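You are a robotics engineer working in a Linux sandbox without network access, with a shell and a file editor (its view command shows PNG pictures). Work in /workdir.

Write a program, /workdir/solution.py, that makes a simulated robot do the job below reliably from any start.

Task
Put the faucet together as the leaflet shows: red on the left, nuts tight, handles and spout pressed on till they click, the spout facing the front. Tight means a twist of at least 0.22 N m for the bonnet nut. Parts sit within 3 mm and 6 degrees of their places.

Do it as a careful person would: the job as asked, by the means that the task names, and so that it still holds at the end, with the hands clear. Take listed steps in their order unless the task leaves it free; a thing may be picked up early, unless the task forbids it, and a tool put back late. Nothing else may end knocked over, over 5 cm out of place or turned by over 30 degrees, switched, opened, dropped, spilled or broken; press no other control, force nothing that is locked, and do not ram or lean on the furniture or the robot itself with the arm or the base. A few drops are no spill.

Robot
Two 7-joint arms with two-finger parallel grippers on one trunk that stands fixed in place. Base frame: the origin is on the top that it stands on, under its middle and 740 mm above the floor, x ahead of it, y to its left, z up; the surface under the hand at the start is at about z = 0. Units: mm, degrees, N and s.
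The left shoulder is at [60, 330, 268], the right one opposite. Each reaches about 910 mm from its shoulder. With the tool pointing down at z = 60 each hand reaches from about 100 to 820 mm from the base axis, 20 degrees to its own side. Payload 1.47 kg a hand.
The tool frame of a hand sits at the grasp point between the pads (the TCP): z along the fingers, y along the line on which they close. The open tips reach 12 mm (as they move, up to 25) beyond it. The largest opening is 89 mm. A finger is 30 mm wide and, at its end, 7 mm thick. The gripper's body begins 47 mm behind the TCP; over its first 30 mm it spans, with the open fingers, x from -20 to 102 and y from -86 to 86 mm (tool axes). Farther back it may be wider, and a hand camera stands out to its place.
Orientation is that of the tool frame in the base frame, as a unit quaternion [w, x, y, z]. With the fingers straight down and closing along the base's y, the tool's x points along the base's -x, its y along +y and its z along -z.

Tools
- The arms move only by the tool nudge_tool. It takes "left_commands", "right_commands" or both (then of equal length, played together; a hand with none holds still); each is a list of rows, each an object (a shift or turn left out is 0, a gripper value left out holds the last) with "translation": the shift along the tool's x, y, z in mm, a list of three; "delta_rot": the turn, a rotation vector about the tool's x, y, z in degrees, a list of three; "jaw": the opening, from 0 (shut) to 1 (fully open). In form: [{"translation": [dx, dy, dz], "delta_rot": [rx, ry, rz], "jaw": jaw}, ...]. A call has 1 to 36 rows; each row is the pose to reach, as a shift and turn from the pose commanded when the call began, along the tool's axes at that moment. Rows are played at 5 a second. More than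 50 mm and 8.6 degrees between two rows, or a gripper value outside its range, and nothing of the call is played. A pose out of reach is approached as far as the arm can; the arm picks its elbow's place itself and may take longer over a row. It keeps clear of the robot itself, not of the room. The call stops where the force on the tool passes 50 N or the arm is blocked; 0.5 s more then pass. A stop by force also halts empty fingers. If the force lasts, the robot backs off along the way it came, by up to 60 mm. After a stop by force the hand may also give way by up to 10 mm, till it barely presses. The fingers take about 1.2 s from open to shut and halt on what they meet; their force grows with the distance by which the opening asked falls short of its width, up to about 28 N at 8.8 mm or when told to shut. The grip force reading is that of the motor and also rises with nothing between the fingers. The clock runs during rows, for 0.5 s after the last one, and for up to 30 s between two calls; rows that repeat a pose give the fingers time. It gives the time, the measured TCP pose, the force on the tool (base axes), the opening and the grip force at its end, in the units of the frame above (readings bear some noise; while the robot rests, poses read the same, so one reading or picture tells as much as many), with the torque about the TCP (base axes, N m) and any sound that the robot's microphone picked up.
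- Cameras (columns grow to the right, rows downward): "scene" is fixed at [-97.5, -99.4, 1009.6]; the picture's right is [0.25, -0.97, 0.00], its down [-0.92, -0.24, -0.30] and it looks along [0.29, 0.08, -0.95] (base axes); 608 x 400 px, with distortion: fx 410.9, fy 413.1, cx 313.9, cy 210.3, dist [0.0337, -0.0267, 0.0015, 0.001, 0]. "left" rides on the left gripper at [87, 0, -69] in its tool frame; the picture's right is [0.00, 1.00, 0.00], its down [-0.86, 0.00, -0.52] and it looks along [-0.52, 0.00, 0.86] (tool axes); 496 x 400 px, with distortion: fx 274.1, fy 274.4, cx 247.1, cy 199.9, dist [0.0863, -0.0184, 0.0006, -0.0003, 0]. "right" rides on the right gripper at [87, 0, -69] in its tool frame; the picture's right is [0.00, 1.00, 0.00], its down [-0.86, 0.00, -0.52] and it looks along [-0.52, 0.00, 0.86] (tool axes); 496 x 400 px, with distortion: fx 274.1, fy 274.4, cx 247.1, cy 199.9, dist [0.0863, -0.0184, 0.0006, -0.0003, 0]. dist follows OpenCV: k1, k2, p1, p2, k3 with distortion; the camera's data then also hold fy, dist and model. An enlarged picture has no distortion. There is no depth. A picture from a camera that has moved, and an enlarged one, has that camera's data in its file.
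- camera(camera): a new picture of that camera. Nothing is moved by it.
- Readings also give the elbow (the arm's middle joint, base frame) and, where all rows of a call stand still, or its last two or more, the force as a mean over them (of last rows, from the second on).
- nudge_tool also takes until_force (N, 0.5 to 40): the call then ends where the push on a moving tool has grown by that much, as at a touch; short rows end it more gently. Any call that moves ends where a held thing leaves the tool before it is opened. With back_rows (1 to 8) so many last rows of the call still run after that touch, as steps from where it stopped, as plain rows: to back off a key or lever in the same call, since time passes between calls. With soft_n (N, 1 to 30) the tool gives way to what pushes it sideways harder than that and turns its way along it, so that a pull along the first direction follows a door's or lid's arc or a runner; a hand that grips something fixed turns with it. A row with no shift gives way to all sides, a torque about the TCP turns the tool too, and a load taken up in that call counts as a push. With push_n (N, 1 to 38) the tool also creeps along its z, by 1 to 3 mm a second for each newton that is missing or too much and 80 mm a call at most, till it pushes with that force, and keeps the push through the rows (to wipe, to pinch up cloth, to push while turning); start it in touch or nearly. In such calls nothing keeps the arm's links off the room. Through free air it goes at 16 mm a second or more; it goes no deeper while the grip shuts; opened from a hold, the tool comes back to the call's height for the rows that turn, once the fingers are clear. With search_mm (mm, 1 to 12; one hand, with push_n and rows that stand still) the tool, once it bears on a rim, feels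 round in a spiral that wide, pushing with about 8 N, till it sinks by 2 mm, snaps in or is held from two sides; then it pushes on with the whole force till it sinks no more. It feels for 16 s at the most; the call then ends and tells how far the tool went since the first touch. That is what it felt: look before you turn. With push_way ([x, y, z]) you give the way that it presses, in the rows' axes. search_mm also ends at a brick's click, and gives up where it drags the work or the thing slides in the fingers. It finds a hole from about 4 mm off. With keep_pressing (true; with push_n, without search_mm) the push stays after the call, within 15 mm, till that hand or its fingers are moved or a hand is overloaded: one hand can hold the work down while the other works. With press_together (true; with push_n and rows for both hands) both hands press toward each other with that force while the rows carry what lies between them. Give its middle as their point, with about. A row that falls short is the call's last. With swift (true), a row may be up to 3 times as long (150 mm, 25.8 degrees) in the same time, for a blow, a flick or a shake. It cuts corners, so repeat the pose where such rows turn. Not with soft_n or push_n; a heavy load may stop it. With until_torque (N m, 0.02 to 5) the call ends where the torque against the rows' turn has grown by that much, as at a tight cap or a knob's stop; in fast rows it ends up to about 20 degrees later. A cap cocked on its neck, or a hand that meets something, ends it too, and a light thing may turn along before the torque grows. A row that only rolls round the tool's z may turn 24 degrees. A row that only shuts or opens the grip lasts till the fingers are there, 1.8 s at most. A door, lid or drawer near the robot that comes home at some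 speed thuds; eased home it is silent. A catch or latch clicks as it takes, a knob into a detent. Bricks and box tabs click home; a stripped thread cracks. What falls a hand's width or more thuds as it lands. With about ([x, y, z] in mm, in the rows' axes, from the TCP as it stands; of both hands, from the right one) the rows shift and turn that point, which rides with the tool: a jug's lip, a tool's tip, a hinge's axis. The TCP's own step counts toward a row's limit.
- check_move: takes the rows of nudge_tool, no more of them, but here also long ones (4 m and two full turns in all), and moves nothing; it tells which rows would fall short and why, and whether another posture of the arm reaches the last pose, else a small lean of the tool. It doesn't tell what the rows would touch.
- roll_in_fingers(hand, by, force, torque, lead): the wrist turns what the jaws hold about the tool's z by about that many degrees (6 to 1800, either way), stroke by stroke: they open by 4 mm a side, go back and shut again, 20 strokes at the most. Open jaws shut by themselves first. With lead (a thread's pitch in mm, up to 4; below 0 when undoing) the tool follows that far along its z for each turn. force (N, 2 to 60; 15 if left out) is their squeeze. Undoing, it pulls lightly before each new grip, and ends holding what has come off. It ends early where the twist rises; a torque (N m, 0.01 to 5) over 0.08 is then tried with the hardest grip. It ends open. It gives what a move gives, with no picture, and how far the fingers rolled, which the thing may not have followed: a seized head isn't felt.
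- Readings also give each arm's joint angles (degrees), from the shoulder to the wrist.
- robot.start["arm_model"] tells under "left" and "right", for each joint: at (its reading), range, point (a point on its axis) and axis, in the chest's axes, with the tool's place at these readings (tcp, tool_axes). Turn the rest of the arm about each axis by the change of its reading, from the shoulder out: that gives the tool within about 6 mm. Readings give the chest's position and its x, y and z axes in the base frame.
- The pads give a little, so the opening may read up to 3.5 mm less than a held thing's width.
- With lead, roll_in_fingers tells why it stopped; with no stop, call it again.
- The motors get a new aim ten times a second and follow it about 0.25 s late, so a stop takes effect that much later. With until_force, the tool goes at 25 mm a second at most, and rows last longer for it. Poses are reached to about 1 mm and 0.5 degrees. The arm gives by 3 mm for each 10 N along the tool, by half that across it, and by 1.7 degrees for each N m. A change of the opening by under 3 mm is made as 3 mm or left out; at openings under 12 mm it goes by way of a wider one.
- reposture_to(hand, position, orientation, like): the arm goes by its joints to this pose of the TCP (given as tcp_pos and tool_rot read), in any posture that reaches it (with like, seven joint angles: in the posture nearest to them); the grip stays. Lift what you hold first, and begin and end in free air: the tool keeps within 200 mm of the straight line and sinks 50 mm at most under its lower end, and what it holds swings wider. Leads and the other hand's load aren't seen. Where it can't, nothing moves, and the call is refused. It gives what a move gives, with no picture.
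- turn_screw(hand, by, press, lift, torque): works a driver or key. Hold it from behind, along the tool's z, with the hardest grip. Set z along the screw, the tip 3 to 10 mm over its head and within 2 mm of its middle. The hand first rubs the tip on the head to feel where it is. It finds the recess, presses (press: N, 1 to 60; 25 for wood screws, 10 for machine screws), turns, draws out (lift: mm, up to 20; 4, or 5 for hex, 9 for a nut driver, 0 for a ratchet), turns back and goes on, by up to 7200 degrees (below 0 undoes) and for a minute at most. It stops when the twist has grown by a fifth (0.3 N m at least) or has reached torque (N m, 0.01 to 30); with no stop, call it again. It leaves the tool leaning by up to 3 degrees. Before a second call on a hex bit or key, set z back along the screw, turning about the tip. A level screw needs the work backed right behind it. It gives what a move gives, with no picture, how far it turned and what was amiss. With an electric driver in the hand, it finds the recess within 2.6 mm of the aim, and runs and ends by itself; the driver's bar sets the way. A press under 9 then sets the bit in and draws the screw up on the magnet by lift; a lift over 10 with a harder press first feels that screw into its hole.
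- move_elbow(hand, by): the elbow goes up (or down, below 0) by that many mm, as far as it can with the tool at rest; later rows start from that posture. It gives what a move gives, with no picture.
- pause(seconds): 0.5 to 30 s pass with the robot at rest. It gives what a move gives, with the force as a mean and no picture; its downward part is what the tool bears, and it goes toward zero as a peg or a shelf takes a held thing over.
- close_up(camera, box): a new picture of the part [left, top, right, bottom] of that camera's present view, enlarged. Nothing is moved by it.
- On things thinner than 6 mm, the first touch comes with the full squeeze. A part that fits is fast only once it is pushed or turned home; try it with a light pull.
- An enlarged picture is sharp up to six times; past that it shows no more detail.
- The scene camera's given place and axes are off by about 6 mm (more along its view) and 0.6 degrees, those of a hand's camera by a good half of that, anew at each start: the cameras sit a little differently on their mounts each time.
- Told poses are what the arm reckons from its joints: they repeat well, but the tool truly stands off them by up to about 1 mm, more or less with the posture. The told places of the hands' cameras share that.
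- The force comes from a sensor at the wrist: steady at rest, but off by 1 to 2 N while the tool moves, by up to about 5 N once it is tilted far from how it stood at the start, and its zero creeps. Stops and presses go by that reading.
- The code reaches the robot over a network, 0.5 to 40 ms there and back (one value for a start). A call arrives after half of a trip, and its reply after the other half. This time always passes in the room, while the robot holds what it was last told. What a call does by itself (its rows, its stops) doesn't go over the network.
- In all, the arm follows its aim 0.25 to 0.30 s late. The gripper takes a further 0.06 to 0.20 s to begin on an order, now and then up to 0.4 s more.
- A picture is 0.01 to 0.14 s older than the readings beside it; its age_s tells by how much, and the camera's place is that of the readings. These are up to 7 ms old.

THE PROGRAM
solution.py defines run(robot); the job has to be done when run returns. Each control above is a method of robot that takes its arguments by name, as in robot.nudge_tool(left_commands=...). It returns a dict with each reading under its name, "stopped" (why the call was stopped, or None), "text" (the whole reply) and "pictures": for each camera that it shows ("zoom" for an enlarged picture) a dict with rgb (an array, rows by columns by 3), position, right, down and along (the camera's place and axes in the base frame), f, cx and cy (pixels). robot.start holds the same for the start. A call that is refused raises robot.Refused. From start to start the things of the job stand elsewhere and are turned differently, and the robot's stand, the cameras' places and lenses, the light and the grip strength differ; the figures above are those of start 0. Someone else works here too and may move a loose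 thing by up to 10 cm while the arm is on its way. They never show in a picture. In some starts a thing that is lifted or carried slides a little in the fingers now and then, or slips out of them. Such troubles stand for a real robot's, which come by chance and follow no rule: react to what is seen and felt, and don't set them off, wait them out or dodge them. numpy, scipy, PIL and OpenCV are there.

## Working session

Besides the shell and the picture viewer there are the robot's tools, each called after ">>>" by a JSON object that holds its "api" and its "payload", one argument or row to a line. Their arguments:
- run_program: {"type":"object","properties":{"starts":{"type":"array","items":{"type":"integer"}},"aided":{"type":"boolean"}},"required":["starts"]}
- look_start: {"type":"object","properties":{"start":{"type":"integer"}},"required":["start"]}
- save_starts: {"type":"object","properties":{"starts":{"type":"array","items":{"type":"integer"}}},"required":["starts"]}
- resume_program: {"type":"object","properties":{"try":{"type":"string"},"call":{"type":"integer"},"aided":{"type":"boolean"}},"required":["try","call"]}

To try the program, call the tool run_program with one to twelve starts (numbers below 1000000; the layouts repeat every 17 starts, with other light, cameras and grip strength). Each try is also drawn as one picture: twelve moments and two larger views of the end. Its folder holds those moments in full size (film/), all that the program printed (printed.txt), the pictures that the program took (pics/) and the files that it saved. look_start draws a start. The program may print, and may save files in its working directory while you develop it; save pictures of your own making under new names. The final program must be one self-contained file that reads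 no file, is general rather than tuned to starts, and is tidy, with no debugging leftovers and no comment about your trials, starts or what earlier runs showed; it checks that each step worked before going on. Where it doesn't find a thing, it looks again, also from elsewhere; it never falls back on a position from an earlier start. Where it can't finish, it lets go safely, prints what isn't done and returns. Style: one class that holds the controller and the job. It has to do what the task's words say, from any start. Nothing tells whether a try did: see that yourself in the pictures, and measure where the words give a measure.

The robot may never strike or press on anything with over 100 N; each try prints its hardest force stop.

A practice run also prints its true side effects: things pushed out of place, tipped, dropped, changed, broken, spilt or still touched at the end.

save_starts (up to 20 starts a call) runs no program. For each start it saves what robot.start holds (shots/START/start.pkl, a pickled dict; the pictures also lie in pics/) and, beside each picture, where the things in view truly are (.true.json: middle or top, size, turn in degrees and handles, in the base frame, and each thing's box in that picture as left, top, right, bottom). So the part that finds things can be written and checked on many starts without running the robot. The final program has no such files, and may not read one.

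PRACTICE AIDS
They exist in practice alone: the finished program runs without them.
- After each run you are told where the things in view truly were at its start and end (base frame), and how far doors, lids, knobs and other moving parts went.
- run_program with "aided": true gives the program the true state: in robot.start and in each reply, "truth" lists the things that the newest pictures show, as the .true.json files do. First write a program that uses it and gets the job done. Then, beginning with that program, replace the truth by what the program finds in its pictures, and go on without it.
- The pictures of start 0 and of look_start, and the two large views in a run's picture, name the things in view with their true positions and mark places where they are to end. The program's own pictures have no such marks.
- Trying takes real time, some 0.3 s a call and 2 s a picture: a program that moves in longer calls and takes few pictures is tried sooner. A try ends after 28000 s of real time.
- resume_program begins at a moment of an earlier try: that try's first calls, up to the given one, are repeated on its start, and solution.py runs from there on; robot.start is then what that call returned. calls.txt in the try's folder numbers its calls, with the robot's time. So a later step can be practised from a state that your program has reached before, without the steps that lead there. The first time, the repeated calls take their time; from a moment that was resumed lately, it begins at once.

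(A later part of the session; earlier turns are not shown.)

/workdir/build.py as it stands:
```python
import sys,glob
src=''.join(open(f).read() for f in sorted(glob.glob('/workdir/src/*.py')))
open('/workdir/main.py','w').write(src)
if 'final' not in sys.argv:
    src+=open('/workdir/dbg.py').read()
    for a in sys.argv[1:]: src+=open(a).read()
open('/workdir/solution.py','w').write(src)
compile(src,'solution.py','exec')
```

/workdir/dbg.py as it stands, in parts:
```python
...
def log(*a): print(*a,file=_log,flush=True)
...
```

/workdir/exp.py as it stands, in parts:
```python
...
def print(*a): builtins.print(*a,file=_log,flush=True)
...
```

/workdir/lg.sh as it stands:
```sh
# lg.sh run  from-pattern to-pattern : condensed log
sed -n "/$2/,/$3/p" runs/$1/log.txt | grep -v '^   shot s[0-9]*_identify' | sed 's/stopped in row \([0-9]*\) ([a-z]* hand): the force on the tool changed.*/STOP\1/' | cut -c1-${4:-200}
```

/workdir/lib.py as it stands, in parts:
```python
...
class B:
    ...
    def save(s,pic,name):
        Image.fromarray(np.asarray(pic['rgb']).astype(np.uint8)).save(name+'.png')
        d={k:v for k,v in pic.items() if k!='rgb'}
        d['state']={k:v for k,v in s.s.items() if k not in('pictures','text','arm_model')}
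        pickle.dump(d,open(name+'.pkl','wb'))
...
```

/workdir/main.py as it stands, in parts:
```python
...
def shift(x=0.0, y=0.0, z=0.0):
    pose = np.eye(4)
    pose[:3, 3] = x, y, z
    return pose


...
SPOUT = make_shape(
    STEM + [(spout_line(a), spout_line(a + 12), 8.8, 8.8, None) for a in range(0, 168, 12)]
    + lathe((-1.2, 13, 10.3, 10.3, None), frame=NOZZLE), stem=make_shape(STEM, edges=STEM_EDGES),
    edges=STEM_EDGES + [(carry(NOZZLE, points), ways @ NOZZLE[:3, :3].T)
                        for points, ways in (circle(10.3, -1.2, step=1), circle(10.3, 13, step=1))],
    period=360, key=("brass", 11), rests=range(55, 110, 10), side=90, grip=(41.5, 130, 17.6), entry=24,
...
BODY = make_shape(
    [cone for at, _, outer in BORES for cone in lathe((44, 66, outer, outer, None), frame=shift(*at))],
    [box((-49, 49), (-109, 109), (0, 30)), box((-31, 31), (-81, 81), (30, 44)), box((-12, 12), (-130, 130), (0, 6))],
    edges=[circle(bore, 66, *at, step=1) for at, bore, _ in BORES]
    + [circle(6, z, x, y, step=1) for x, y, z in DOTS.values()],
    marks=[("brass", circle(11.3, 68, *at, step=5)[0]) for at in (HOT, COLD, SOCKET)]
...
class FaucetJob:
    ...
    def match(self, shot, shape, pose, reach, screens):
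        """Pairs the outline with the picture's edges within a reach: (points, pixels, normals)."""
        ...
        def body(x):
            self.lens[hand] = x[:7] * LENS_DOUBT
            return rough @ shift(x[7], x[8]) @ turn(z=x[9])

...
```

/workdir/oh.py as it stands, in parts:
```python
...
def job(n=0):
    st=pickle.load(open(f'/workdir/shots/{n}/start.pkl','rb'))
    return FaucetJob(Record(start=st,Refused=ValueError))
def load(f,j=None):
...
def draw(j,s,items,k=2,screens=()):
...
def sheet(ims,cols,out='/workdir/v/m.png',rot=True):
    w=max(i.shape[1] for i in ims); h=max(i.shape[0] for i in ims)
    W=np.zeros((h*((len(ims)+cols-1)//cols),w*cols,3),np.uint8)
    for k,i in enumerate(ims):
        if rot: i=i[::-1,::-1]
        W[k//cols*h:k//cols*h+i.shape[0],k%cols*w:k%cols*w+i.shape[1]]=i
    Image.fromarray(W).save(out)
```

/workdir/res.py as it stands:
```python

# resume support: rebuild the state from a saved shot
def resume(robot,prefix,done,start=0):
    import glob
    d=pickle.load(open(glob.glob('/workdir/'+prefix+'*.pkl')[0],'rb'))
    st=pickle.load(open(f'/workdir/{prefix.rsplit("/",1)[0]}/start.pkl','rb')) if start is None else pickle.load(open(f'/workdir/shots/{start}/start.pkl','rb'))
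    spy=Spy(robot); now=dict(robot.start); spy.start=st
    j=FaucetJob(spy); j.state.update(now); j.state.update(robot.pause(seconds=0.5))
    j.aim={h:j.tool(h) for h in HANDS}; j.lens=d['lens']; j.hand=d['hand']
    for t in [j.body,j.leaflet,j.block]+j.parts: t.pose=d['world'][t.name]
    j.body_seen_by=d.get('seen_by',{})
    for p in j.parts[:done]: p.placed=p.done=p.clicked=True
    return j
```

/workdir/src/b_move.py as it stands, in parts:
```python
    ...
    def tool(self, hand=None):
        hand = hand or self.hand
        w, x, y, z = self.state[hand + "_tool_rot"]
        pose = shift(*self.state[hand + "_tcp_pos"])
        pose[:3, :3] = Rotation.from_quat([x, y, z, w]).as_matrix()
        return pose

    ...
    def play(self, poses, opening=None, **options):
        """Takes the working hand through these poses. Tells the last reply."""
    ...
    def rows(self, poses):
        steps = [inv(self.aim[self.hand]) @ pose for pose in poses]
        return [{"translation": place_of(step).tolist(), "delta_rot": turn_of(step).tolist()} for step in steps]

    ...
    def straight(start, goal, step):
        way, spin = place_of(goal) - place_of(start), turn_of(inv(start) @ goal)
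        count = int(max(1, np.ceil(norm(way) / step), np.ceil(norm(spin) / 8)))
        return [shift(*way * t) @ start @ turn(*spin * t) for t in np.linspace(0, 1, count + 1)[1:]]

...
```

```bash
cd /workdir; tail -32 runs/019_start1/log.txt | cut -c1-420 | head -20; echo; grep -n "choose spout" runs/019_start2/log.txt; sh lg.sh 019_start2 'choose spout' '!install' 220 | head -60
```

```text
  File "solution.py", line 496, in go
    self.glide(self.straight(self.aim[self.hand], goal, step), **options)
    ~~~~~~~~~~^^^^^^^^^^^^^^^^^^^^^^^^^^^^^^^^^^^^^^^^^^^^^^^^^^^^^^^^^^^
  File "solution.py", line 490, in glide
    raise RuntimeError("a move ended early: " + (reply["stopped"] or "out of reach"))
RuntimeError: a move ended early: out of reach

During handling of the above exception, another exception occurred:

Traceback (most recent call last):
  File "solution.py", line 1534, in run
    try: j.run()
         ~~~~~^^
  File "solution.py", line 1458, in run
    self.attempt(self.install, part)
    ~~~~~~~~~~~~^^^^^^^^^^^^^^^^^^^^
  File "solution.py", line 1451, in attempt
    self.recover()
    ~~~~~~~~~~~~^^
  File "solution.py", line 1512, in g

484: choose spout collar left take [180.3,-263.3,42.9][0.0,-26.0,-150.0] 9.8 o56.4 leave [364.8,-197.1,86.9][0.0,-26.0,-120.1] 4.0 o56.4 drop 13 (13.1s)
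664: choose spout right take [402.9,81.7,159.8][0.0,0.0,-175.9] 2.5 o39.6 leave [321.6,-200.0,200.8][0.0,0.0,179.9] 0.4 o39.6 drop 0 (1.0s)
 choose spout collar left take [180.3,-263.3,42.9][0.0,-26.0,-150.0] 9.8 o56.4 leave [364.8,-197.1,86.9][0.0,-26.0,-120.1] 4.0 o56.4 drop 13 (13.1s)
   #395 863.1 l nudge36  [407.4,-130.8,143.4][-1.2,-21.4,-147.2] F[0.6,1.2,0.4] o88.8 g0.0 j[13,36,41,93,-2,63,83]  
   #396 865.5 l nudge9  [179.1,-262.6,85.4][-0.1,-25.8,-150.1] F[0.2,1.1,0.1] o88.8 g0.0 j[34,42,44,101,-4,42,102]  
   #397 866.9 l move_0 {'by': 150} [179.6,-262.7,85.4][0.1,-25.8,-150.2] F[0.0,0.5,0.2] o88.8 g0.0 j[63,33,10,100,28,46,81]  ['left hand out of reach,approached as far as the arm can: row 1']
   shot s099_glance
   shot s100_look_again_spout_collar
 locate spout collar 0.93 [176.1,-264.9,0.0][0.0,0.0,0.0] from [177.3,-265.1,0.0][0.0,0.0,0.0] (0.1s)
   #400 868.6 l nudge1  [179.4,-262.7,85.4][0.1,-25.8,-150.2] F[0.1,1.0,0.1] o56.0 g0.0 j[63,33,10,100,28,46,82]  
   #401 871.0 l nudge9 {'until_force': 6} [179.8,-264.0,43.3][-0.0,-26.2,-149.8] F[0.9,0.8,0.0] o56.0 g0.0 j[62,38,11,100,30,41,79]  
   #402 872.6 l nudge1  [179.6,-263.5,43.0][-0.0,-26.2,-149.6] F[0.4,0.9,0.5] o33.6 g28.2 j[62,38,11,100,30,41,79]  
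   shot s101_held_shots
 look_at_grip spout collar [-15.7,0.1,-40.2][13.7,-22.3,147.3] (0.6s)
 take ok (10.8s)
   #404 874.8 l nudge7  [179.9,-264.1,73.4][-0.0,-26.2,-149.6] F[0.4,1.1,-0.4] o33.6 g28.1 j[62,34,11,100,29,44,81]  
   #405 878.0 l nudge13  [365.0,-196.8,160.5][-0.2,-25.9,-119.9] F[0.0,1.0,-0.4] o33.6 g28.0 j[54,24,-1,101,32,49,93]  
   shot s102_held_shots
 look_in_hand spout collar [-15.4,0.5,-40.7][13.9,-22.5,147.2] 0.82[-15.7,0.1,-40.2][13.7,-22.3,147.3] 0.88[-15.4,0.5,-40.7][13.9,-22.5,147.2] 0.88[-15.3,0.5,-40.7][13.9,-22.5,147.2] (0.9s)
   shot s103_look_at_seat_spout_collar
 look_at_seat (array([ 0.15, -0.3 ,  0.  ]), np.float64(0.4939331472817391)) (0.9s)
   #408 880.5 l nudge6  [364.8,-196.1,114.0][0.0,-26.6,-120.0] F[0.0,0.7,-0.1] o33.6 g28.2 j[53,28,1,104,36,44,88]  
   #409 883.1 l nudge27 {'until_force': 2.5} [365.0,-196.4,110.3][0.1,-26.5,-120.0] F[0.6,0.5,-0.1] o33.6 g28.0 j[53,28,1,104,36,43,88] STOP11
 sink short 10.0 off [0.06 0.06] (2.4s)
   #410 884.1 l nudge2  [366.1,-195.9,113.6][0.0,-26.6,-120.0] F[0.1,0.7,-0.2] o33.6 g28.4 j[52,28,1,103,36,44,88]  
   #411 886.2 l nudge24 {'until_force': 2.5} [366.1,-196.0,110.8][0.0,-26.6,-120.0] F[0.3,0.8,0.9] o33.6 g27.4 j[52,28,1,103,36,43,88] STOP8
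 sink short 10.5 off [0.16 0.46] (1.7s)
   #412 887.2 l nudge2  [365.9,-195.3,113.1][0.2,-26.0,-120.1] F[0.4,0.7,-0.5] o33.6 g27.9 j[53,28,1,104,35,43,89]  
   #413 889.2 l nudge25 {'until_force': 2.5} [366.2,-195.5,111.2][0.2,-26.0,-120.1] F[-0.1,0.7,0.7] o33.6 g27.9 j[53,28,1,104,35,43,88] STOP8
 sink short 10.9 off [0.56 0.25] (1.9s)
   shot s104_held_shots
 look_in_hand spout collar [-15.3,0.1,-41.0][13.8,-22.3,147.2] 0.81[-15.4,0.5,-40.7][13.9,-22.5,147.2] 0.86[-15.3,0.1,-41.0][13.8,-22.3,147.2] 0.86[-15.3,0.1,-41.1][13.8,-22.3,147.2] (0.9s)
   #415 890.8 l nudge2  [365.1,-196.2,113.9][0.2,-26.0,-120.1] F[0.1,0.8,-0.4] o33.6 g27.4 j[53,28,1,104,35,43,89]  
   #416 893.3 l nudge25 {'until_force': 2.5} [365.1,-195.6,111.0][0.2,-26.0,-120.1] F[-0.3,0.6,0.7] o33.6 g28.1 j[53,28,1,104,35,43,88] STOP10
 sink short 10.4 off [-0.1  -0.03] (2.4s)
   #417 894.3 l nudge2  [364.0,-196.2,113.4][0.2,-26.0,-120.1] F[0.5,0.9,0.0] o33.6 g27.8 j[53,28,1,104,35,43,89]  
   #418 896.6 l nudge25 {'until_force': 2.5} [364.9,-195.9,110.8][0.2,-26.1,-120.1] F[-0.2,0.6,1.1] o33.6 g28.1 j[53,28,1,104,35,43,88] STOP9
 sink short 10.2 off [ 0.41 -0.04] (2.2s)
   #419 897.6 l nudge2  [364.3,-196.5,112.9][-0.3,-25.9,-119.8] F[0.5,0.8,0.1] o33.6 g28.2 j[53,28,1,103,35,44,89]  
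   #420 900.0 l nudge24 {'until_force': 2.5} [364.5,-197.1,111.0][-0.3,-25.9,-120.0] F[0.2,0.2,0.9] o33.6 g27.9 j[53,28,1,103,35,44,89] STOP9
 sink short 10.4 off [ 0.3  -0.53] (2.0s)
   shot s105_held_shots
 look_in_hand spout collar [-15.4,-0.0,-40.4][13.7,-22.2,147.3] 0.75[-15.3,0.1,-41.0][13.8,-22.3,147.2] 0.87[-15.4,-0.0,-40.4][13.7,-22.2,147.3] 0.84[-15.2,0.1,-41.6][14.6,-23.7,146.9] (0.9s)
   #422 901.5 l nudge2  [365.3,-197.7,112.8][-0.3,-25.9,-120.0] F[0.2,0.7,-0.2] o33.6 g27.5 j[53,28,1,103,35,44,89]  
   #423 906.9 l nudge24 {'until_force': 2.5} [365.0,-197.4,98.6][0.2,-26.0,-120.1] F[0.1,0.6,0.3] o33.6 g27.5 j[53,29,1,104,36,42,88]  
 sink short -1.4 off [0.56 0.33] (5.4s)
   #424 908.0 l nudge1  [365.0,-197.4,98.6][0.2,-26.0,-120.1] F[-0.1,0.5,0.6] o56.8 g0.0 j[53,29,1,104,36,42,88]  
   #425 909.2 l nudge3  [364.9,-197.5,114.6][0.2,-26.0,-120.1] F[-0.2,0.9,0.0] o56.8 g0.0 j[53,28,1,103,35,43,89]  
 leave ok (37.1s)
   check left left hand would fall short: row 29, 30 (row 29: joint 7 at its end (1 is at the shoulder); short by 1.0 mm and 86.0 degrees; another posture of the arm reaches the last p
   check left left hand would fall short: row 26, 27 (row 26: joint 7 at its end (1 is at the shoulder); short by 2.0 mm and 76.0 degrees; another posture of the arm reaches the last p
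   check left left hand would fall short: row 25, 26 (row 25: joint 7 at its end (1 is at the shoulder); short by 2.0 mm and 67.0 degrees; another posture of the arm reaches the last p
   check left left hand would fall short: row 27, 28 (row 27: joint 7 at its end (1 is at the shoulder); short by 2.0 mm and 59.0 degrees; another posture of the arm reaches the last p
   #431 916.5 l nudge27  [359.0,-225.0,270.6][0.0,-5.0,80.6] F[0.6,0.4,-0.2] o88.8 g0.0 j[54,40,17,54,-13,92,-32]  
   shot s106_measure_spout_collar
   #434 920.7 l nudge17  [387.8,-198.3,270.8][0.0,-4.8,-175.4] F[0.3,0.5,-0.3] o88.8 g0.0 j[55,34,2,63,3,86,61]  
   shot s107_measure_spout_collar
 locate spout collar 0.64 [363.3,-200.2,43.7][0.0,0.0,0.3] from [363.2,-200.9,45.0][0.0,0.0,0.3] (0.3s)
 measure spout collar [0.1,0.7,-0.3][0.0,0.0,-0.0] (11.4s)
 install ok (88.3s)
   #436 929.6 l nudge36  [230.6,746.7,335.1][-0.1,-0.3,-137.1] F[0.0,0.4,-0.1] o88.8 g0.1 j[-20,-8,-44,105,-6,81,-20]  
   #437 931.0 l nudge4  [174.9,755.6,338.8][-0.0,-0.1,-135.1] F[0.4,0.2,0.3] o88.8 g0.1 j[-20,-12,-49,107,-9,81,-22]  
```

```bash
cd /workdir && sed -n '664,720p' runs/019_start2/log.txt | grep -v identify | sed 's/stopped in row \([0-9]*\) ([a-z]* hand): the force on the tool changed.*/STOP\1/; s/ j\[[^]]*\]//' | cut -c1-200 | head -48; grep -n -B12 -m1 '!leave' runs/019_start1/log.txt | cut -c1-330
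```

```text
 choose spout right take [402.9,81.7,159.8][0.0,0.0,-175.9] 2.5 o39.6 leave [321.6,-200.0,200.8][0.0,0.0,179.9] 0.4 o39.6 drop 0 (1.0s)
   #544 1095.6 r nudge14  [402.9,81.8,205.7][-0.1,0.0,-176.0] F[1.3,0.5,0.0] o88.8 g0.1  
   shot s126_glance
   shot s127_look_again_spout
 lean_in_hole spout 0.80 [444.2,85.8,5.0][0.0,1.1,-175.9] from [444.1,85.8,5.0][0.0,0.0,-176.0] (3.4s)
   #547 1100.7 r nudge1  [402.9,81.7,205.6][-0.1,0.0,-176.0] F[1.4,0.4,0.1] o39.6 g0.0  
   #548 1103.2 r nudge10 {'until_force': 6} [402.8,82.3,159.5][-0.1,-0.1,-176.0] F[0.8,0.2,0.5] o39.6 g0.0  
   #549 1104.6 r nudge1  [402.9,82.3,160.6][-0.1,0.0,-176.0] F[0.9,0.4,0.3] o17.6 g27.6  
   shot s128_held_shots
   shot s129_held_shots
 look_at_grip spout [-41.8,-0.6,-155.6][-0.1,1.9,-0.0] (5.0s)
 take ok (15.4s)
   #552 1110.7 r nudge7  [402.8,82.2,190.9][-0.1,-0.1,-176.0] F[1.4,0.6,-1.5] o17.6 g28.4  
   #553 1115.4 r nudge20  [326.0,-200.9,277.2][0.2,-2.1,179.8] F[1.0,0.6,-1.4] o17.6 g27.7  
   shot s130_held_shots
   shot s131_held_shots
 look_in_hand spout [-42.2,-0.6,-154.8][-0.0,2.3,0.3] 0.35[-41.8,-0.6,-155.6][-0.1,1.9,-0.0] 0.35[-42.2,-0.6,-154.8][-0.0,2.3,0.3] 0.32[-43.5,-0.7,-153.2][-0.3,4.8,-0.4] (4.3s)
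   shot s132_look_at_seat_spout
 look_at_seat (array([-0.15, -0.3 ,  0.  ]), np.float64(0.1248898947142015)) (2.7s)
   #557 1120.8 r nudge6  [327.1,-201.0,229.6][0.0,-2.1,179.8] F[0.7,0.3,-1.5] o17.6 g28.0  
   #558 1128.6 r nudge36 {'until_force': 2.5} [326.9,-200.5,208.2][0.0,-2.1,179.8] F[1.2,0.7,-1.4] o17.6 g28.0  
   #559 1131.8 r nudge13 {'until_force': 2.5} [326.9,-200.4,203.4][0.1,-2.1,179.8] F[1.2,0.5,-1.3] o17.6 g28.2 STOP13
 sink short 1.0 off [-0.07  0.19] (7.8s)
   #560 1132.9 r nudge1  [326.9,-200.4,203.4][0.1,-2.1,179.8] F[1.1,0.5,0.1] o39.2 g0.1  
   #561 1134.9 r nudge7  [327.1,-200.0,246.7][0.0,-2.1,179.8] F[1.2,0.3,-0.1] o39.2 g0.1  
 leave ok (26.8s)
   #563 1138.2 r nudge9  [343.3,-215.8,339.5][-0.2,-4.9,141.1] F[0.4,0.3,0.0] o88.8 g0.1  
   shot s133_measure_spout
   #566 1143.2 r nudge21  [324.3,-175.7,339.0][-0.2,-5.2,-89.0] F[1.2,0.1,0.2] o88.8 g0.1  
   shot s134_measure_spout
 locate spout 0.36 [362.2,-200.0,46.6][0.0,0.0,-179.9] from [363.1,-200.1,47.0][0.0,0.0,179.9] (0.7s)
 measure spout None (7.1s)
 !install: it doesn't sit at its place
   #568 1146.2 r nudge2  [324.3,-175.8,338.9][-0.2,-5.2,-89.1] F[1.1,0.0,0.2] o88.8 g0.1  
 recover ok (1.3s)
   #570 1151.4 r nudge22  [371.5,-253.6,325.0][0.0,-5.0,131.4] F[0.8,0.6,0.0] o88.8 g0.1  
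   shot s135_glance
   shot s136_find_in_block_spout
 lean_in_hole spout 0.06 [443.1,84.2,5.0][2.5,-0.9,-161.6] from [444.8,83.9,5.0][0.0,0.0,-176.1] (3.4s)
   #574 1160.0 r nudge14  [389.0,-168.3,325.6][-0.1,-4.9,-154.0] F[1.3,0.5,0.1] o88.8 g0.0  
   shot s137_glance
   #577 1163.7 r nudge14  [310.5,-130.5,325.5][0.2,-4.9,-79.0] F[1.3,0.6,-0.4] o88.8 g0.0  
   shot s138_glance
   #579 1168.0 r nudge16  [340.7,-18.2,397.7][-0.1,18.0,-162.3] F[0.5,0.6,-0.5] o88.8 g0.1  
   shot s139_glance
   shot s140_find_in_block_spout
 lean_in_hole spout 0.08 [443.6,84.0,5.0][1.0,-1.9,-163.8] from [444.3,85.9,5.0][0.0,0.0,-176.0] (3.4s)
   #582 1175.8 r nudge11  [338.7,-283.3,397.9][-0.1,17.9,-176.4] F[1.0,1.0,-0.5] o88.8 g0.0  
142-   #102 170.0 r nudge32  [160.6,189.0,98.2][0.2,-0.1,-105.2] F[-0.1,-0.3,-0.3] o88.8 g0.1 j[32,32,53,111,-32,53,26]  
143-   #103 171.5 r move_0 {'by': 150} [160.7,189.0,99.4][-0.1,-0.1,-105.1] F[-0.1,-0.2,-0.1] o88.8 g0.0 j[74,20,6,113,-3,47,6]  ['right hand out of reach,approached as far as the arm can: row 1']
144-   shot s068_glance
145-   shot s069_look_again_hot_cartridge
146- locate hot cartridge 0.79 [160.0,191.2,0.0][0.0,0.0,0.0] from [161.2,189.2,0.0][0.0,0.0,0.0] (0.1s)
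147-   #106 173.3 r nudge1  [161.0,189.1,98.8][0.0,-0.2,-105.1] F[0.0,0.0,-0.1] o32.4 g0.0 j[74,20,6,113,-3,47,6]  
148-   #107 175.6 r nudge9 {'until_force': 6} [159.8,191.5,53.5][0.0,-0.2,-105.1] F[0.2,-0.2,-0.1] o32.4 g0.1 j[74,26,6,114,-4,41,7]  
149-   #108 176.9 r nudge1  [159.8,191.5,53.3][0.0,-0.2,-105.1] F[0.2,0.0,0.0] o10.8 g27.8 j[74,26,6,114,-4,41,7]  
150-   shot s070_held_shots
151- look_at_grip hot cartridge [-0.1,-0.2,-53.3][0.0,0.0,105.0] (0.7s)
152- take ok (9.2s)
153-   #110 178.7 r nudge6  [159.9,192.0,65.4][0.0,-0.2,-105.1] F[0.3,0.1,-0.6] o10.8 g27.9 j[87,24,-8,114,5,42,1]  ['right hand out of reach,approached as far as the arm can: row 3 (row 3: the arm would meet the other arm; short by 6.0 mm and 0.0 degrees)']
154: !leave: a move ended early: out of reach
```

```bash
cd /workdir && python3 - <<'E'
from oh import *
j=job()
ims=[]
for p in ['s130','s132','s133','s134']:
    s=load('runs/019_start2/'+p,j)
    pose=s.tool@j.held.pose if j.held else j.body.pose@j.spout.seat@shift(z=1)
    ims.append(draw(j,s,[(SPOUT,pose)] if p!='s132' else [(BODY,j.body.pose)],1))
    print(s.rgb.shape)
sheet(ims,2)
E
grep -n "nudge.* l \| l nudge" runs/019_start1/log.txt | tail -2 | cut -c1-200; grep -n "choose hot cart" runs/019_start1/log.txt
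```

```text
(394, 496, 3)
(394, 496, 3)
(394, 496, 3)
(394, 496, 3)
61:   #47 77.1 l nudge15  [325.2,538.5,402.0][0.0,9.8,-164.8] F[0.1,-0.3,-0.1] o88.8 g0.2 j[54,-68,-39,116,-46,110,26]  
78:   #63 99.6 l nudge11  [173.9,755.6,339.5][0.1,-0.0,-135.2] F[0.4,-0.2,-0.1] o88.8 g0.1 j[-54,-8,-20,107,-3,81,-28]  
141: choose hot cartridge right take [161.2,189.2,53.6][0.0,-0.0,-105.0] 4.6 o32.8 leave [369.2,-99.0,98.1][0.0,0.0,-150.1] 0.1 o32.8 drop 0 (6.2s)
```

View /workdir/v/m.png

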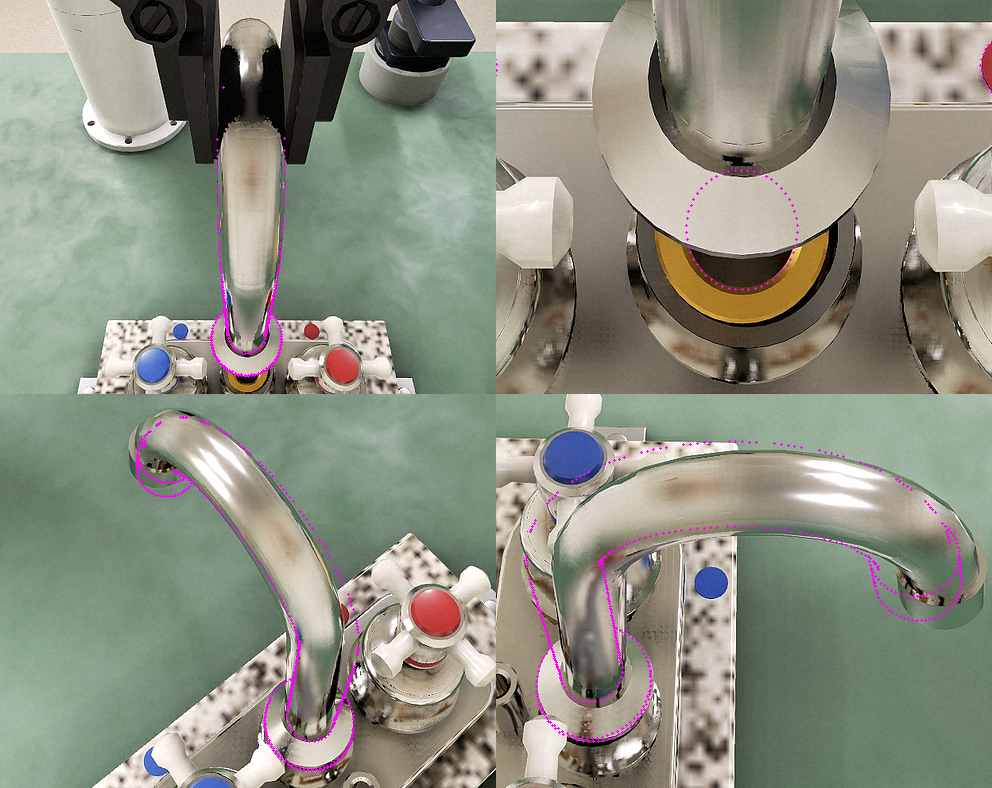

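```bash
cd /workdir && cat > lg.sh <<'E'
# lg.sh run from-pattern to-pattern [width] [nth]: condensed log (first match only)
awk -v a="$2" -v b="$3" -v n="${5:-1}" '!on && $0~a {c++; if(c==n){on=1; print; next}} on{print; if($0~b) exit}' runs/$1/log.txt | grep -v '^   shot s[0-9]*_identify' | sed 's/stopped in row \([0-9]*\) ([a-z]* hand): the force on the tool changed.*/STOP\1/; s/ j\[[^]]*\]//; s/np.float64//; s/ ([0-9.]*s)$//' | cut -c1-${4:-200}
E
sh lg.sh 019_start6 'choose hot cart' '!leave' 190 | head -36; grep -n "look_at_seat (\|look_at_grip\|choose" runs/019_start6/log.txt | head -22 | cut -c1-170
```

```text
 choose hot cartridge left take [198.5,453.9,56.5][0.0,-14.0,-135.0] 7.9 o32.8 leave [368.1,101.7,101.0][0.0,-14.0,150.1] 0.9 o32.8 drop 0
   #90 154.5 l nudge14  [198.3,453.8,101.7][0.1,-13.9,-134.9] F[0.4,0.4,-0.8] o89.0 g0.1  
   shot s054_glance
   shot s055_look_again_hot_cartridge
 locate hot cartridge 0.82 [198.9,455.7,0.0][0.0,0.0,0.0] from [199.8,455.1,0.0][0.0,0.0,0.0]
   #93 156.4 l nudge1  [198.3,453.9,101.7][0.1,-13.9,-134.9] F[0.4,0.5,-0.9] o32.6 g0.1  
   #94 159.0 l nudge10 {'until_force': 6} [197.7,454.0,56.1][0.1,-14.1,-135.0] F[0.5,0.4,-0.7] o32.6 g0.0  
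   #95 160.3 l nudge1  [197.7,454.1,56.0][0.1,-14.1,-135.0] F[0.5,0.2,-0.7] o10.9 g28.2  
   shot s056_held_shots
 look_at_grip hot cartridge [-15.4,0.2,-53.9][10.0,-9.8,134.1]
 take ok
   #97 162.3 l nudge6  [198.1,453.8,85.4][0.1,-14.1,-134.9] F[0.4,0.0,-1.0] o10.9 g27.8  
   #98 168.3 l nudge27  [367.2,102.0,173.7][0.0,-13.9,150.2] F[0.4,0.3,-0.7] o10.9 g27.6  
   #99 169.2 l move_0 {'by': 150} [367.1,101.9,173.7][0.0,-13.9,150.2] F[0.4,0.3,-0.7] o10.9 g27.6  ['left hand out of reach,approached as far as the arm can: row 1']
   shot s057_held_shots
 look_in_hand hot cartridge [-15.9,-0.3,-53.5][10.6,-9.6,134.0] 0.70[-15.4,0.2,-53.9][10.0,-9.8,134.1] 0.77[-15.9,-0.3,-53.5][10.6,-9.6,134.0] 0.77[-15.9,-0.3,-53.5][10.6,-9.6,134.0]
   shot s058_look_at_seat_hot_cartridge
 look_at_seat (array([-0.9,  0. ,  0. ]), (0.2731914245918251))
   #102 171.7 l nudge6  [366.8,102.1,127.1][0.3,-14.2,150.1] F[0.3,0.7,-0.8] o10.9 g28.0  
   #103 175.0 l nudge36 {'until_force': 2.5} [367.3,102.0,121.0][0.4,-14.0,150.1] F[1.7,0.0,-1.0] o10.9 g28.2 STOP14
 sink short 20.7 off [ 0.37 -0.1 ]
   #104 175.9 l nudge2  [367.5,102.3,124.1][0.9,-14.4,150.0] F[0.1,0.6,-0.6] o10.9 g27.5  
   #105 177.8 l nudge36 {'until_force': 2.5} [367.7,102.1,121.4][0.8,-14.4,150.0] F[0.6,0.6,0.0] o10.9 g28.1 STOP7
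 sink short 21.1 off [-0.23 -0.  ]
   #106 178.8 l nudge2  [367.3,102.3,123.7][0.8,-14.4,150.0] F[0.2,0.6,-0.8] o10.9 g28.0  
   #107 180.6 l nudge36 {'until_force': 2.5} [367.4,102.4,121.4][0.6,-14.1,150.0] F[0.1,0.0,0.0] o10.9 g28.0 STOP6
 sink short 21.1 off [-0.24 -0.41]
   shot s059_held_shots
 look_in_hand hot cartridge [-15.6,-0.4,-53.8][10.6,-9.6,134.0] 0.70[-15.9,-0.3,-53.5][10.6,-9.6,134.0] 0.72[-15.6,-0.4,-53.8][10.6,-9.6,134.0] 0.70[-17.9,-0.6,-56.5][16.6,-14.9,132.7]
   #109 182.0 l nudge2  [367.1,103.4,124.1][0.4,-14.0,150.1] F[0.5,0.6,-0.8] o10.9 g27.9  
   #110 184.1 l nudge36 {'until_force': 2.5} [367.2,102.9,121.2][0.6,-14.1,150.0] F[0.5,0.3,0.0] o10.9 g27.5 STOP7
 sink short 20.7 off [-0.04  0.03]
   #111 185.0 l nudge2  [366.5,102.6,123.7][0.4,-14.0,150.1] F[0.5,0.9,-0.9] o10.9 g27.6  
   #112 187.0 l nudge36 {'until_force': 2.5} [367.1,102.3,121.3][0.4,-14.0,150.1] F[0.6,0.3,-0.6] o10.9 g28.1 STOP7
 sink short 20.8 off [ 0.56 -0.28]
   #113 187.9 l nudge2  [366.3,101.8,124.2][0.9,-14.4,150.0] F[0.5,0.6,-1.0] o10.9 g28.2  
124: choose none (1.9s)
126: choose hot cartridge left take [198.5,453.9,56.5][0.0,-14.0,-135.0] 7.9 o32.8 leave [368.1,101.7,101.0][0.0,-14.0,150.1] 0.9 o32.8 drop 0 (13.2s)
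135: look_at_grip hot cartridge [-15.4,0.2,-53.9][10.0,-9.8,134.1] (0.7s)
143: look_at_seat (array([-0.9,  0. ,  0. ]), np.float64(0.2731914245918251)) (1.1s)
268: choose hot cartridge left take [460.0,260.0,53.6][0.0,0.0,165.0] 4.7 o32.8 leave [370.0,101.0,98.1][-0.0,-0.0,149.9] 0.1 o32.8 drop 0 (5.8s)
277: look_at_grip hot cartridge [-0.1,-0.1,-53.5][0.0,0.0,-165.0] (0.6s)
285: look_at_seat (array([-0.6 ,  0.15,  0.  ]), np.float64(0.2607982421116218)) (1.0s)
410: choose hot cartridge left take [460.0,260.0,53.6][0.0,0.0,165.0] 4.7 o32.8 leave [370.0,101.0,98.1][-0.0,-0.0,149.9] 0.1 o32.8 drop 0 (6.7s)
419: look_at_grip hot cartridge [-0.1,0.3,-53.1][0.0,0.0,-165.0] (0.8s)
427: look_at_seat (array([-0.75,  0.  ,  0.  ]), np.float64(0.26030714405058497)) (1.0s)
552: choose hot cartridge left take [460.0,260.0,53.6][0.0,0.0,165.0] 4.7 o32.8 leave [370.0,101.0,98.1][-0.0,-0.0,149.9] 0.1 o32.8 drop 0 (8.8s)
561: look_at_grip hot cartridge [0.1,-0.1,-53.7][0.0,0.0,-165.0] (0.7s)
568: look_at_seat (array([-0.45,  0.15,  0.  ]), np.float64(0.2691636741898118)) (1.2s)
693: choose hot cartridge left take [460.0,260.0,53.6][0.0,0.0,165.0] 4.7 o32.8 leave [370.0,101.0,98.1][-0.0,-0.0,149.9] 0.1 o32.8 drop 0 (9.2s)
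702: look_at_grip hot cartridge [0.3,0.1,-53.4][0.0,0.0,-165.0] (0.8s)
709: look_at_seat (array([-0.6 , -0.15,  0.  ]), np.float64(0.25834947539866043)) (1.1s)
804: choose cold cartridge left take [358.5,211.3,53.6][0.0,0.0,165.0] 5.4 o32.8 leave [369.8,-0.6,98.1][0.0,-0.0,134.9] 0.0 o32.8 drop 0 (9.7s)
813: look_at_grip cold cartridge [0.6,0.1,-53.3][0.0,0.0,-165.0] (0.7s)
821: look_at_seat (array([-0.15,  0.15,  0.  ]), np.float64(0.3887445088373833)) (1.2s)
871: choose hot bonnet nut left take [218.5,-103.9,27.3][-0.0,-0.0,105.0] 2.4 o56 leave [370.0,101.0,93.3][0.0,-0.0,119.9] 0.2 o56 drop 0 (7.9s)
881: look_at_grip hot bonnet nut [0.4,-0.0,-27.5][0.0,0.0,-105.0] (0.6s)
888: look_at_seat (array([-0.6 ,  0.75,  0.  ]), np.float64(0.5246408895682916)) (1.0s)
```

```bash
cd /workdir && cat > st.py <<'E'
import sys,re,glob
# per-insertion summary: seat offset, sink heights
for d in sys.argv[1:]:
  for f in sorted(glob.glob(f'runs/{d}*/log.txt')):
    print(f.split('/')[1]); cur=None
    for l in open(f):
        if l.startswith(' choose') and 'none' not in l:
            m=re.match(r' choose (.*?) (left|right) take \S+\[(\S+?),(\S+?),',l); cur=f"  {m[1]} {m[2][0]} {m[4]}:"
        elif cur and l.startswith(' look_at_seat'):
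            v=re.findall(r'-?\d+\.\d*',l); cur+=f" seat({v[0]},{v[1]}|{float(v[3]):.2f})"
        elif cur and l.startswith(' sink'): cur+=' '+l.split()[2]
        elif cur and l.startswith((' leave ok',' !leave',' !take')): print(cur[:230],'' if 'ok' in l else l.strip()[:70]); cur=None
E
python3 st.py 019
```

```text
019_start1
  hot cartridge r -0.0: !leave: a move ended early: out of reach
019_start2
  hot cartridge r -0.0: seat(-0.45,0.15|0.28) 20.0 
  cold cartridge r -0.0: seat(-0.15,-0.45|0.28) 16.1 
  hot bonnet nut r -0.0: seat(-0.3,-0.3|0.58) -1.0 
  cold bonnet nut r -26.0: seat(-0.45,-0.15|0.51) 1.2 
  hot trim bell l 0.0: seat(-0.15,-0.6|0.57) -0.1 
  cold trim bell r -0.0: seat(0.15,-0.75|0.54) 6.2 6.4 6.5 6.0 -1.0 
  spout collar l -26.0: seat(0.15,-0.3|0.49) 10.0 10.5 10.9 10.4 10.2 10.4 -1.4 
  hot handle r -0.0: seat(-0.3,0.|0.30) 0.2 
  cold handle r -0.0: seat(-0.45,0.|0.30) -0.1 
  spout r 0.0: seat(-0.15,-0.3|0.12) 1.0 
019_start4
  hot cartridge r 0.0: seat(0.15,-0.15|0.59) 21.3 21.1 20.9 17.3 
  cold cartridge r -14.0: seat(-0.6,-0.45|0.32) 16.1 
  hot bonnet nut r 0.0: seat(-0.3,0.15|0.60) -0.7 
  cold bonnet nut l -0.0: seat(0.15,-0.15|0.76) 7.8 8.0 8.0 1.8 
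  hot trim bell l -0.0: !leave: a move ended early: stopped in row 12 (left hand): the held th
  hot trim bell l -0.0: seat(-0.3,0.9|0.58) -0.1 
  cold trim bell l -0.0: !leave: a move ended early: stopped in row 11 (left hand): the held th
  cold trim bell l -0.0: seat(0.,0.3|0.62) -0.2 
  spout collar l -0.0: seat(0.,-0.15|0.32) 9.6 10.2 10.1 -1.4 
  hot handle r -0.0: seat(-0.3,-0.3|0.35) 0.3 
  cold handle r -0.0: seat(-0.15,-0.6|0.36) 0.1 
  spout l -0.0: seat(0.,0.15|0.11) 1.2 
  lift rod l -0.0: seat(0.15,0.|0.80) 22.2 -0.3 
019_start5
  hot cartridge r -0.0: seat(-0.15,0.3|0.39) 20.9 21.0 21.0 21.8 20.4 
  cold cartridge l 0.0: seat(-0.15,-0.15|0.71) 16.3 
  hot bonnet nut l -0.0: seat(-0.15,0.6|0.52) -0.4 
  cold bonnet nut l -14.0: seat(-0.15,0.6|0.65) 2.1 2.0 1.9 
  hot trim bell l -0.0: seat(-0.15,0.6|0.53) -0.0 
  cold trim bell r -26.0: seat(-0.45,-0.45|0.58) -0.3 
  spout collar r -0.0: seat(-0.15,0.|0.30) -0.8 
  hot handle r -0.0: seat(0.,-0.15|0.36) 0.0 
  cold handle r -0.0: seat(-0.3,0.15|0.33) 0.1 
  spout l 0.0: seat(-0.15,0.15|0.15) 1.0 
  lift rod l -14.0: seat(0.15,0.|0.67) 12.3 -0.1 
019_start6
  hot cartridge l -14.0: seat(-0.9,0.|0.27) 20.7 21.1 21.1 20.7 20.8 21.6 22.7 22.0 21.6 21.7 21.0 21.6 22.3 21.8 23.2 22.5 22.7 23.2 22.6 21.8 22.7 23.2 23.2 23.3 23.6 23.4 23.7 22.6 23.3 22.3 !leave: it doesn't go onto its seat
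  hot cartridge l 0.0: seat(-0.6,0.15|0.26) 21.2 21.4 21.4 21.0 21.5 21.1 21.5 20.7 21.1 22.4 22.0 21.0 21.6 21.2 22.0 22.4 23.2 23.1 22.3 22.1 22.6 22.3 22.2 23.1 23.5 23.1 23.6 22.9 23.8 23.6 !leave: it doesn't go onto its seat
  hot cartridge l 0.0: seat(-0.75,0.|0.26) 20.9 21.2 21.1 21.0 21.1 21.1 21.7 21.2 21.3 21.3 21.7 21.7 22.0 22.9 23.0 22.0 22.3 23.4 22.8 23.1 22.6 22.6 23.1 23.5 23.6 23.7 23.5 23.1 23.6 22.9 !leave: it doesn't go onto its seat
  hot cartridge l 0.0: seat(-0.45,0.15|0.27) 20.9 21.0 21.2 21.2 21.3 21.5 21.2 20.9 20.7 22.4 21.7 22.0 22.2 21.5 22.4 21.4 22.5 23.3 23.4 23.2 22.1 23.5 23.3 22.6 22.5 23.3 23.4 23.5 23.2 23.3 !leave: it doesn't go onto its seat
  hot cartridge l 0.0: seat(-0.6,-0.15|0.26) 21.3 21.2 21.0 20.9 20.7 21.1 20.8 21.0 21.0 22.6 21.5 21.2 20.2 
  cold cartridge l 0.0: seat(-0.15,0.15|0.39) 16.9 
  hot bonnet nut l -0.0: seat(-0.6,0.75|0.52) -0.7 
  cold bonnet nut l -0.0: seat(-0.3,0.|0.74) -0.4 
  hot trim bell r 0.0: seat(-0.3,-0.15|0.58) 0.5 
  cold trim bell l -14.0: seat(-0.3,0.|0.60) 6.4 6.4 6.6 -0.1 
  spout collar r -0.0: seat(0.15,0.|0.31) -1.4 
  hot handle r -0.0: seat(-0.3,0.|0.34) 13.3 0.6 
  cold handle r -0.0: seat(-0.45,-0.75|0.33) 0.8 
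  spout r -0.0: seat(-0.15,0.45|0.14) 1.4 
019_start7
```

```bash
cd /workdir && cat > x1.py <<'E'
def run(robot):
    j=resume(robot,'runs/019_start1/s070',0,None)
    def chk(tag,poses):
        print(tag,robot.check_move(right_commands=j.rows(poses))['text'][:200])
    t=j.tool()
    chk('6',j.straight(t,shift(z=30)@t,6))
    chk('30',j.straight(t,shift(z=90)@t,30))
    chk('away',j.straight(t,shift(10,-20,30)@t,6))
    r=j.play(j.straight(t,shift(z=30)@t,6)); print(r['text'][:600])
    t=j.aim['right']=j.tool()
    chk('6',j.straight(t,shift(z=30)@t,6))
    r=j.play(j.straight(t,shift(z=30)@t,6)); print(r['text'][-300:], r['right_tcp_pos'],r['right_joint angles'])
    r=robot.camera(camera='scene'); Image.fromarray(np.asarray(r['pictures']['scene']['rgb'],np.uint8)).save('sc.png')
    r=robot.move_elbow(hand='right',by=-40); j.state.update(r); print(r['right_joint angles'])
    t=j.aim['right']=j.tool()
    chk('6',j.straight(t,shift(z=30)@t,6))
    r=j.play(j.straight(t,shift(z=30)@t,6)); print(r['text'][-300:], r['right_tcp_pos'],r['right_joint angles'])
E
python3 build.py res.py x1.py
```

```text
(no output)
```

>>> {"api": "resume_program", "payload": {
  "try": "019_start1",
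  "call": 109,
  "aided": true
}}

```text
start 1: the program ran to its end; ended at 182 s after 11 calls; force stops 0; side effects: fc hot is still touched; picture: runs/020_start1/film.png
truly, at the start (base frame, mm): hot cartridge middle [161.0, 191.0, 28.0], turned -126.0 degrees; trim bell middle [508.0, -142.0, 18.0], turned 11.0 degrees; cold cartridge middle [278.0, 162.0, 28.0], turned -174.0 degrees; trim bell middle [238.0, -99.0, 18.0], turned -57.0 degrees; spout collar middle [391.0, -484.0, 12.0], turned -23.0 degrees; lift rod middle [398.0, 244.0, 66.0], turned -79.0 degrees; bonnet nut middle [223.0, -342.0, 7.0], turned -115.0 degrees; hot handle middle [362.0, -407.0, 16.0], turned -89.0 degrees; bonnet nut middle [220.0, -435.0, 7.0], turned 49.0 degrees; cold handle middle [508.0, -365.0, 16.0], turned -85.0 degrees; faucet spout middle [440.0, 142.0, 84.0], turned -79.0 degrees; leaflet middle [671.0, -138.0, 133.0], turned -90.0 degrees; drilled block middle [438.0, 182.0, 14.0], turned -79.0 degrees
truly, at the end (base frame, mm): hot cartridge middle [161.0, 191.0, 65.0], turned -125.0 degrees; trim bell middle [508.0, -142.0, 18.0], turned 11.0 degrees; cold cartridge middle [278.0, 162.0, 28.0], turned -174.0 degrees; trim bell middle [238.0, -99.0, 18.0], turned -57.0 degrees; spout collar middle [391.0, -484.0, 12.0], turned -23.0 degrees; lift rod middle [398.0, 244.0, 66.0], turned -79.0 degrees; bonnet nut middle [223.0, -342.0, 7.0], turned -115.0 degrees; bonnet nut middle [220.0, -435.0, 7.0], turned 49.0 degrees; cold handle middle [508.0, -365.0, 16.0], turned -85.0 degrees; faucet spout middle [440.0, 142.0, 84.0], turned -79.0 degrees; drilled block middle [438.0, 182.0, 14.0], turned -79.0 degrees
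6 every row is in reach
30 right hand would fall short: row 2, 3 (row 2: the arm would meet the other arm; short by 20.0 mm and 0.0 degrees; no clear posture reaches the last pose from here; it does with the tool turned by [4.0
away every row is in reach
t: 179.8
left_tcp_pos: [174.0, 755.3, 339.6]
left_tool_rot: [0.001, 0.925, 0.381, 0.001]
left_force: [0.3, -0.1, -0.5]
left_ft_torque: [0.02, 0.06, 0.0]
left_opening: 88.8
left_gripper_force: 0.1
left_joint angles: [-53.4, -8.0, -19.9, 106.8, -2.6, 80.8, -27.9]
left_elbow: [50.1, 347.1, 565.0]
right_tcp_pos: [159.8, 191.4, 84.3]
right_tool_rot: [0.0, 0.794, 0.608, -0.001]
right_force: [0.2, -0.1, -0.6]
right_ft_torque: [0.0, 0.03, -0.02]
right_opening: 10.8
right_gripper_force: 27.9
right_joint angles: [82.9, 22.2, -4.0, 113.1, 2.2, 44.9, 2.7]
right_elbow: [83.0, -172.9, 519.9]
right joints al
6 right hand would fall short: row 1, 2, 3, 4, 5 (row 1: the arm would meet the other arm; short by 6.0 mm and 0.0 degrees; no clear posture reaches the last pose from here; it does with the tool turned

right hand out of reach, approached as far as the arm can: row 1 (row 1: the arm would meet the other arm; short by 6.0 mm and 0.0 degrees)
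right joints allow a turn about the tool's z of: [20.0, 0.0]
chest position: [-0.0, 0.2, 267.8]
chest axes: [[1.0, 0.0, 0.0], [0.0, 1.0, 0.0], [0.0, 0.0, 1.0]] [160.0, 191.4, 84.0] [82.9, 22.2, -4.0, 113.1, 2.2, 44.8, 2.7]
[82.9, 22.2, -4.0, 113.1, 2.2, 44.9, 2.7]
6 right hand would fall short: row 2, 3, 4, 5 (row 2: the arm would meet the other arm; short by 6.0 mm and 0.0 degrees; no clear posture reaches the last pose from here; it does with the tool turned by

right hand out of reach, approached as far as the arm can: row 2 (row 2: the arm would meet the other arm; short by 6.0 mm and 0.0 degrees)
right joints allow a turn about the tool's z of: [20.0, 0.0]
chest position: [-0.0, 0.2, 267.8]
chest axes: [[1.0, 0.0, 0.0], [0.0, 1.0, 0.0], [0.0, 0.0, 1.0]] [160.3, 191.3, 89.9] [82.8, 21.6, -3.9, 112.9, 2.0, 45.7, 2.8]
```

```bash
cd /workdir
grep -n "fallen_pose\|choose\|locate spout" runs/019_start7/log.txt | head; ls runs/019_start7 | grep fallen | grep png; python3 - <<'E'
from oh import *
j=job()
fs=sorted(glob.glob('runs/019_start7/s*fallen*.png'))[:3]
ims=[load(f,j).rgb for f in fs]
sheet(ims,3)
E
```

```text
34: locate spout collar 0.93 [231.0,-303.6,0.0][0.0,0.0,0.0] from [230.0,-304.0,0.0][0.0,0.0,0.0] (0.1s)
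88: locate spout collar 0.53 [265.8,-431.4,0.0][0.0,0.0,0.0] from [258.0,-448.0,0.0][0.0,0.0,0.0] (0.2s)
101: locate spout collar 0.56 [422.0,-322.2,0.0][0.0,0.0,0.0] from [430.0,-308.0,0.0][0.0,0.0,0.0] (0.1s)
105: locate spout collar 0.54 [445.3,119.4,0.0][0.0,0.0,0.0] from [450.0,96.0,0.0][0.0,0.0,0.0] (0.2s)
115: locate spout collar 0.52 [205.1,-397.4,0.0][0.0,0.0,0.0] from [198.0,-404.0,0.0][0.0,0.0,0.0] (0.1s)
140: locate spout 0.55 [309.2,-101.8,18.2][-94.8,-1.4,-75.2] from [309.4,-102.7,17.5][-94.3,-0.8,-75.1] (0.4s)
141: locate spout 0.55 [309.2,-101.8,18.1][-94.8,-1.4,-75.1] from [309.4,-102.7,17.5][-94.3,-0.8,-75.1] (0.5s)
142: locate spout 0.55 [309.2,-101.8,18.2][-94.8,-1.4,-75.1] from [309.4,-102.7,17.5][-94.2,-0.7,-75.1] (0.5s)
143: fallen_pose spout [ 322. -100.   16.] 0.55 [309.2,-101.8,18.1][-94.8,-1.4,-75.1] (26.8s)
175: choose none (41.2s)
s076_find_fallen_spout.png
s077_find_fallen_spout.png
s078_find_fallen_spout.png
```

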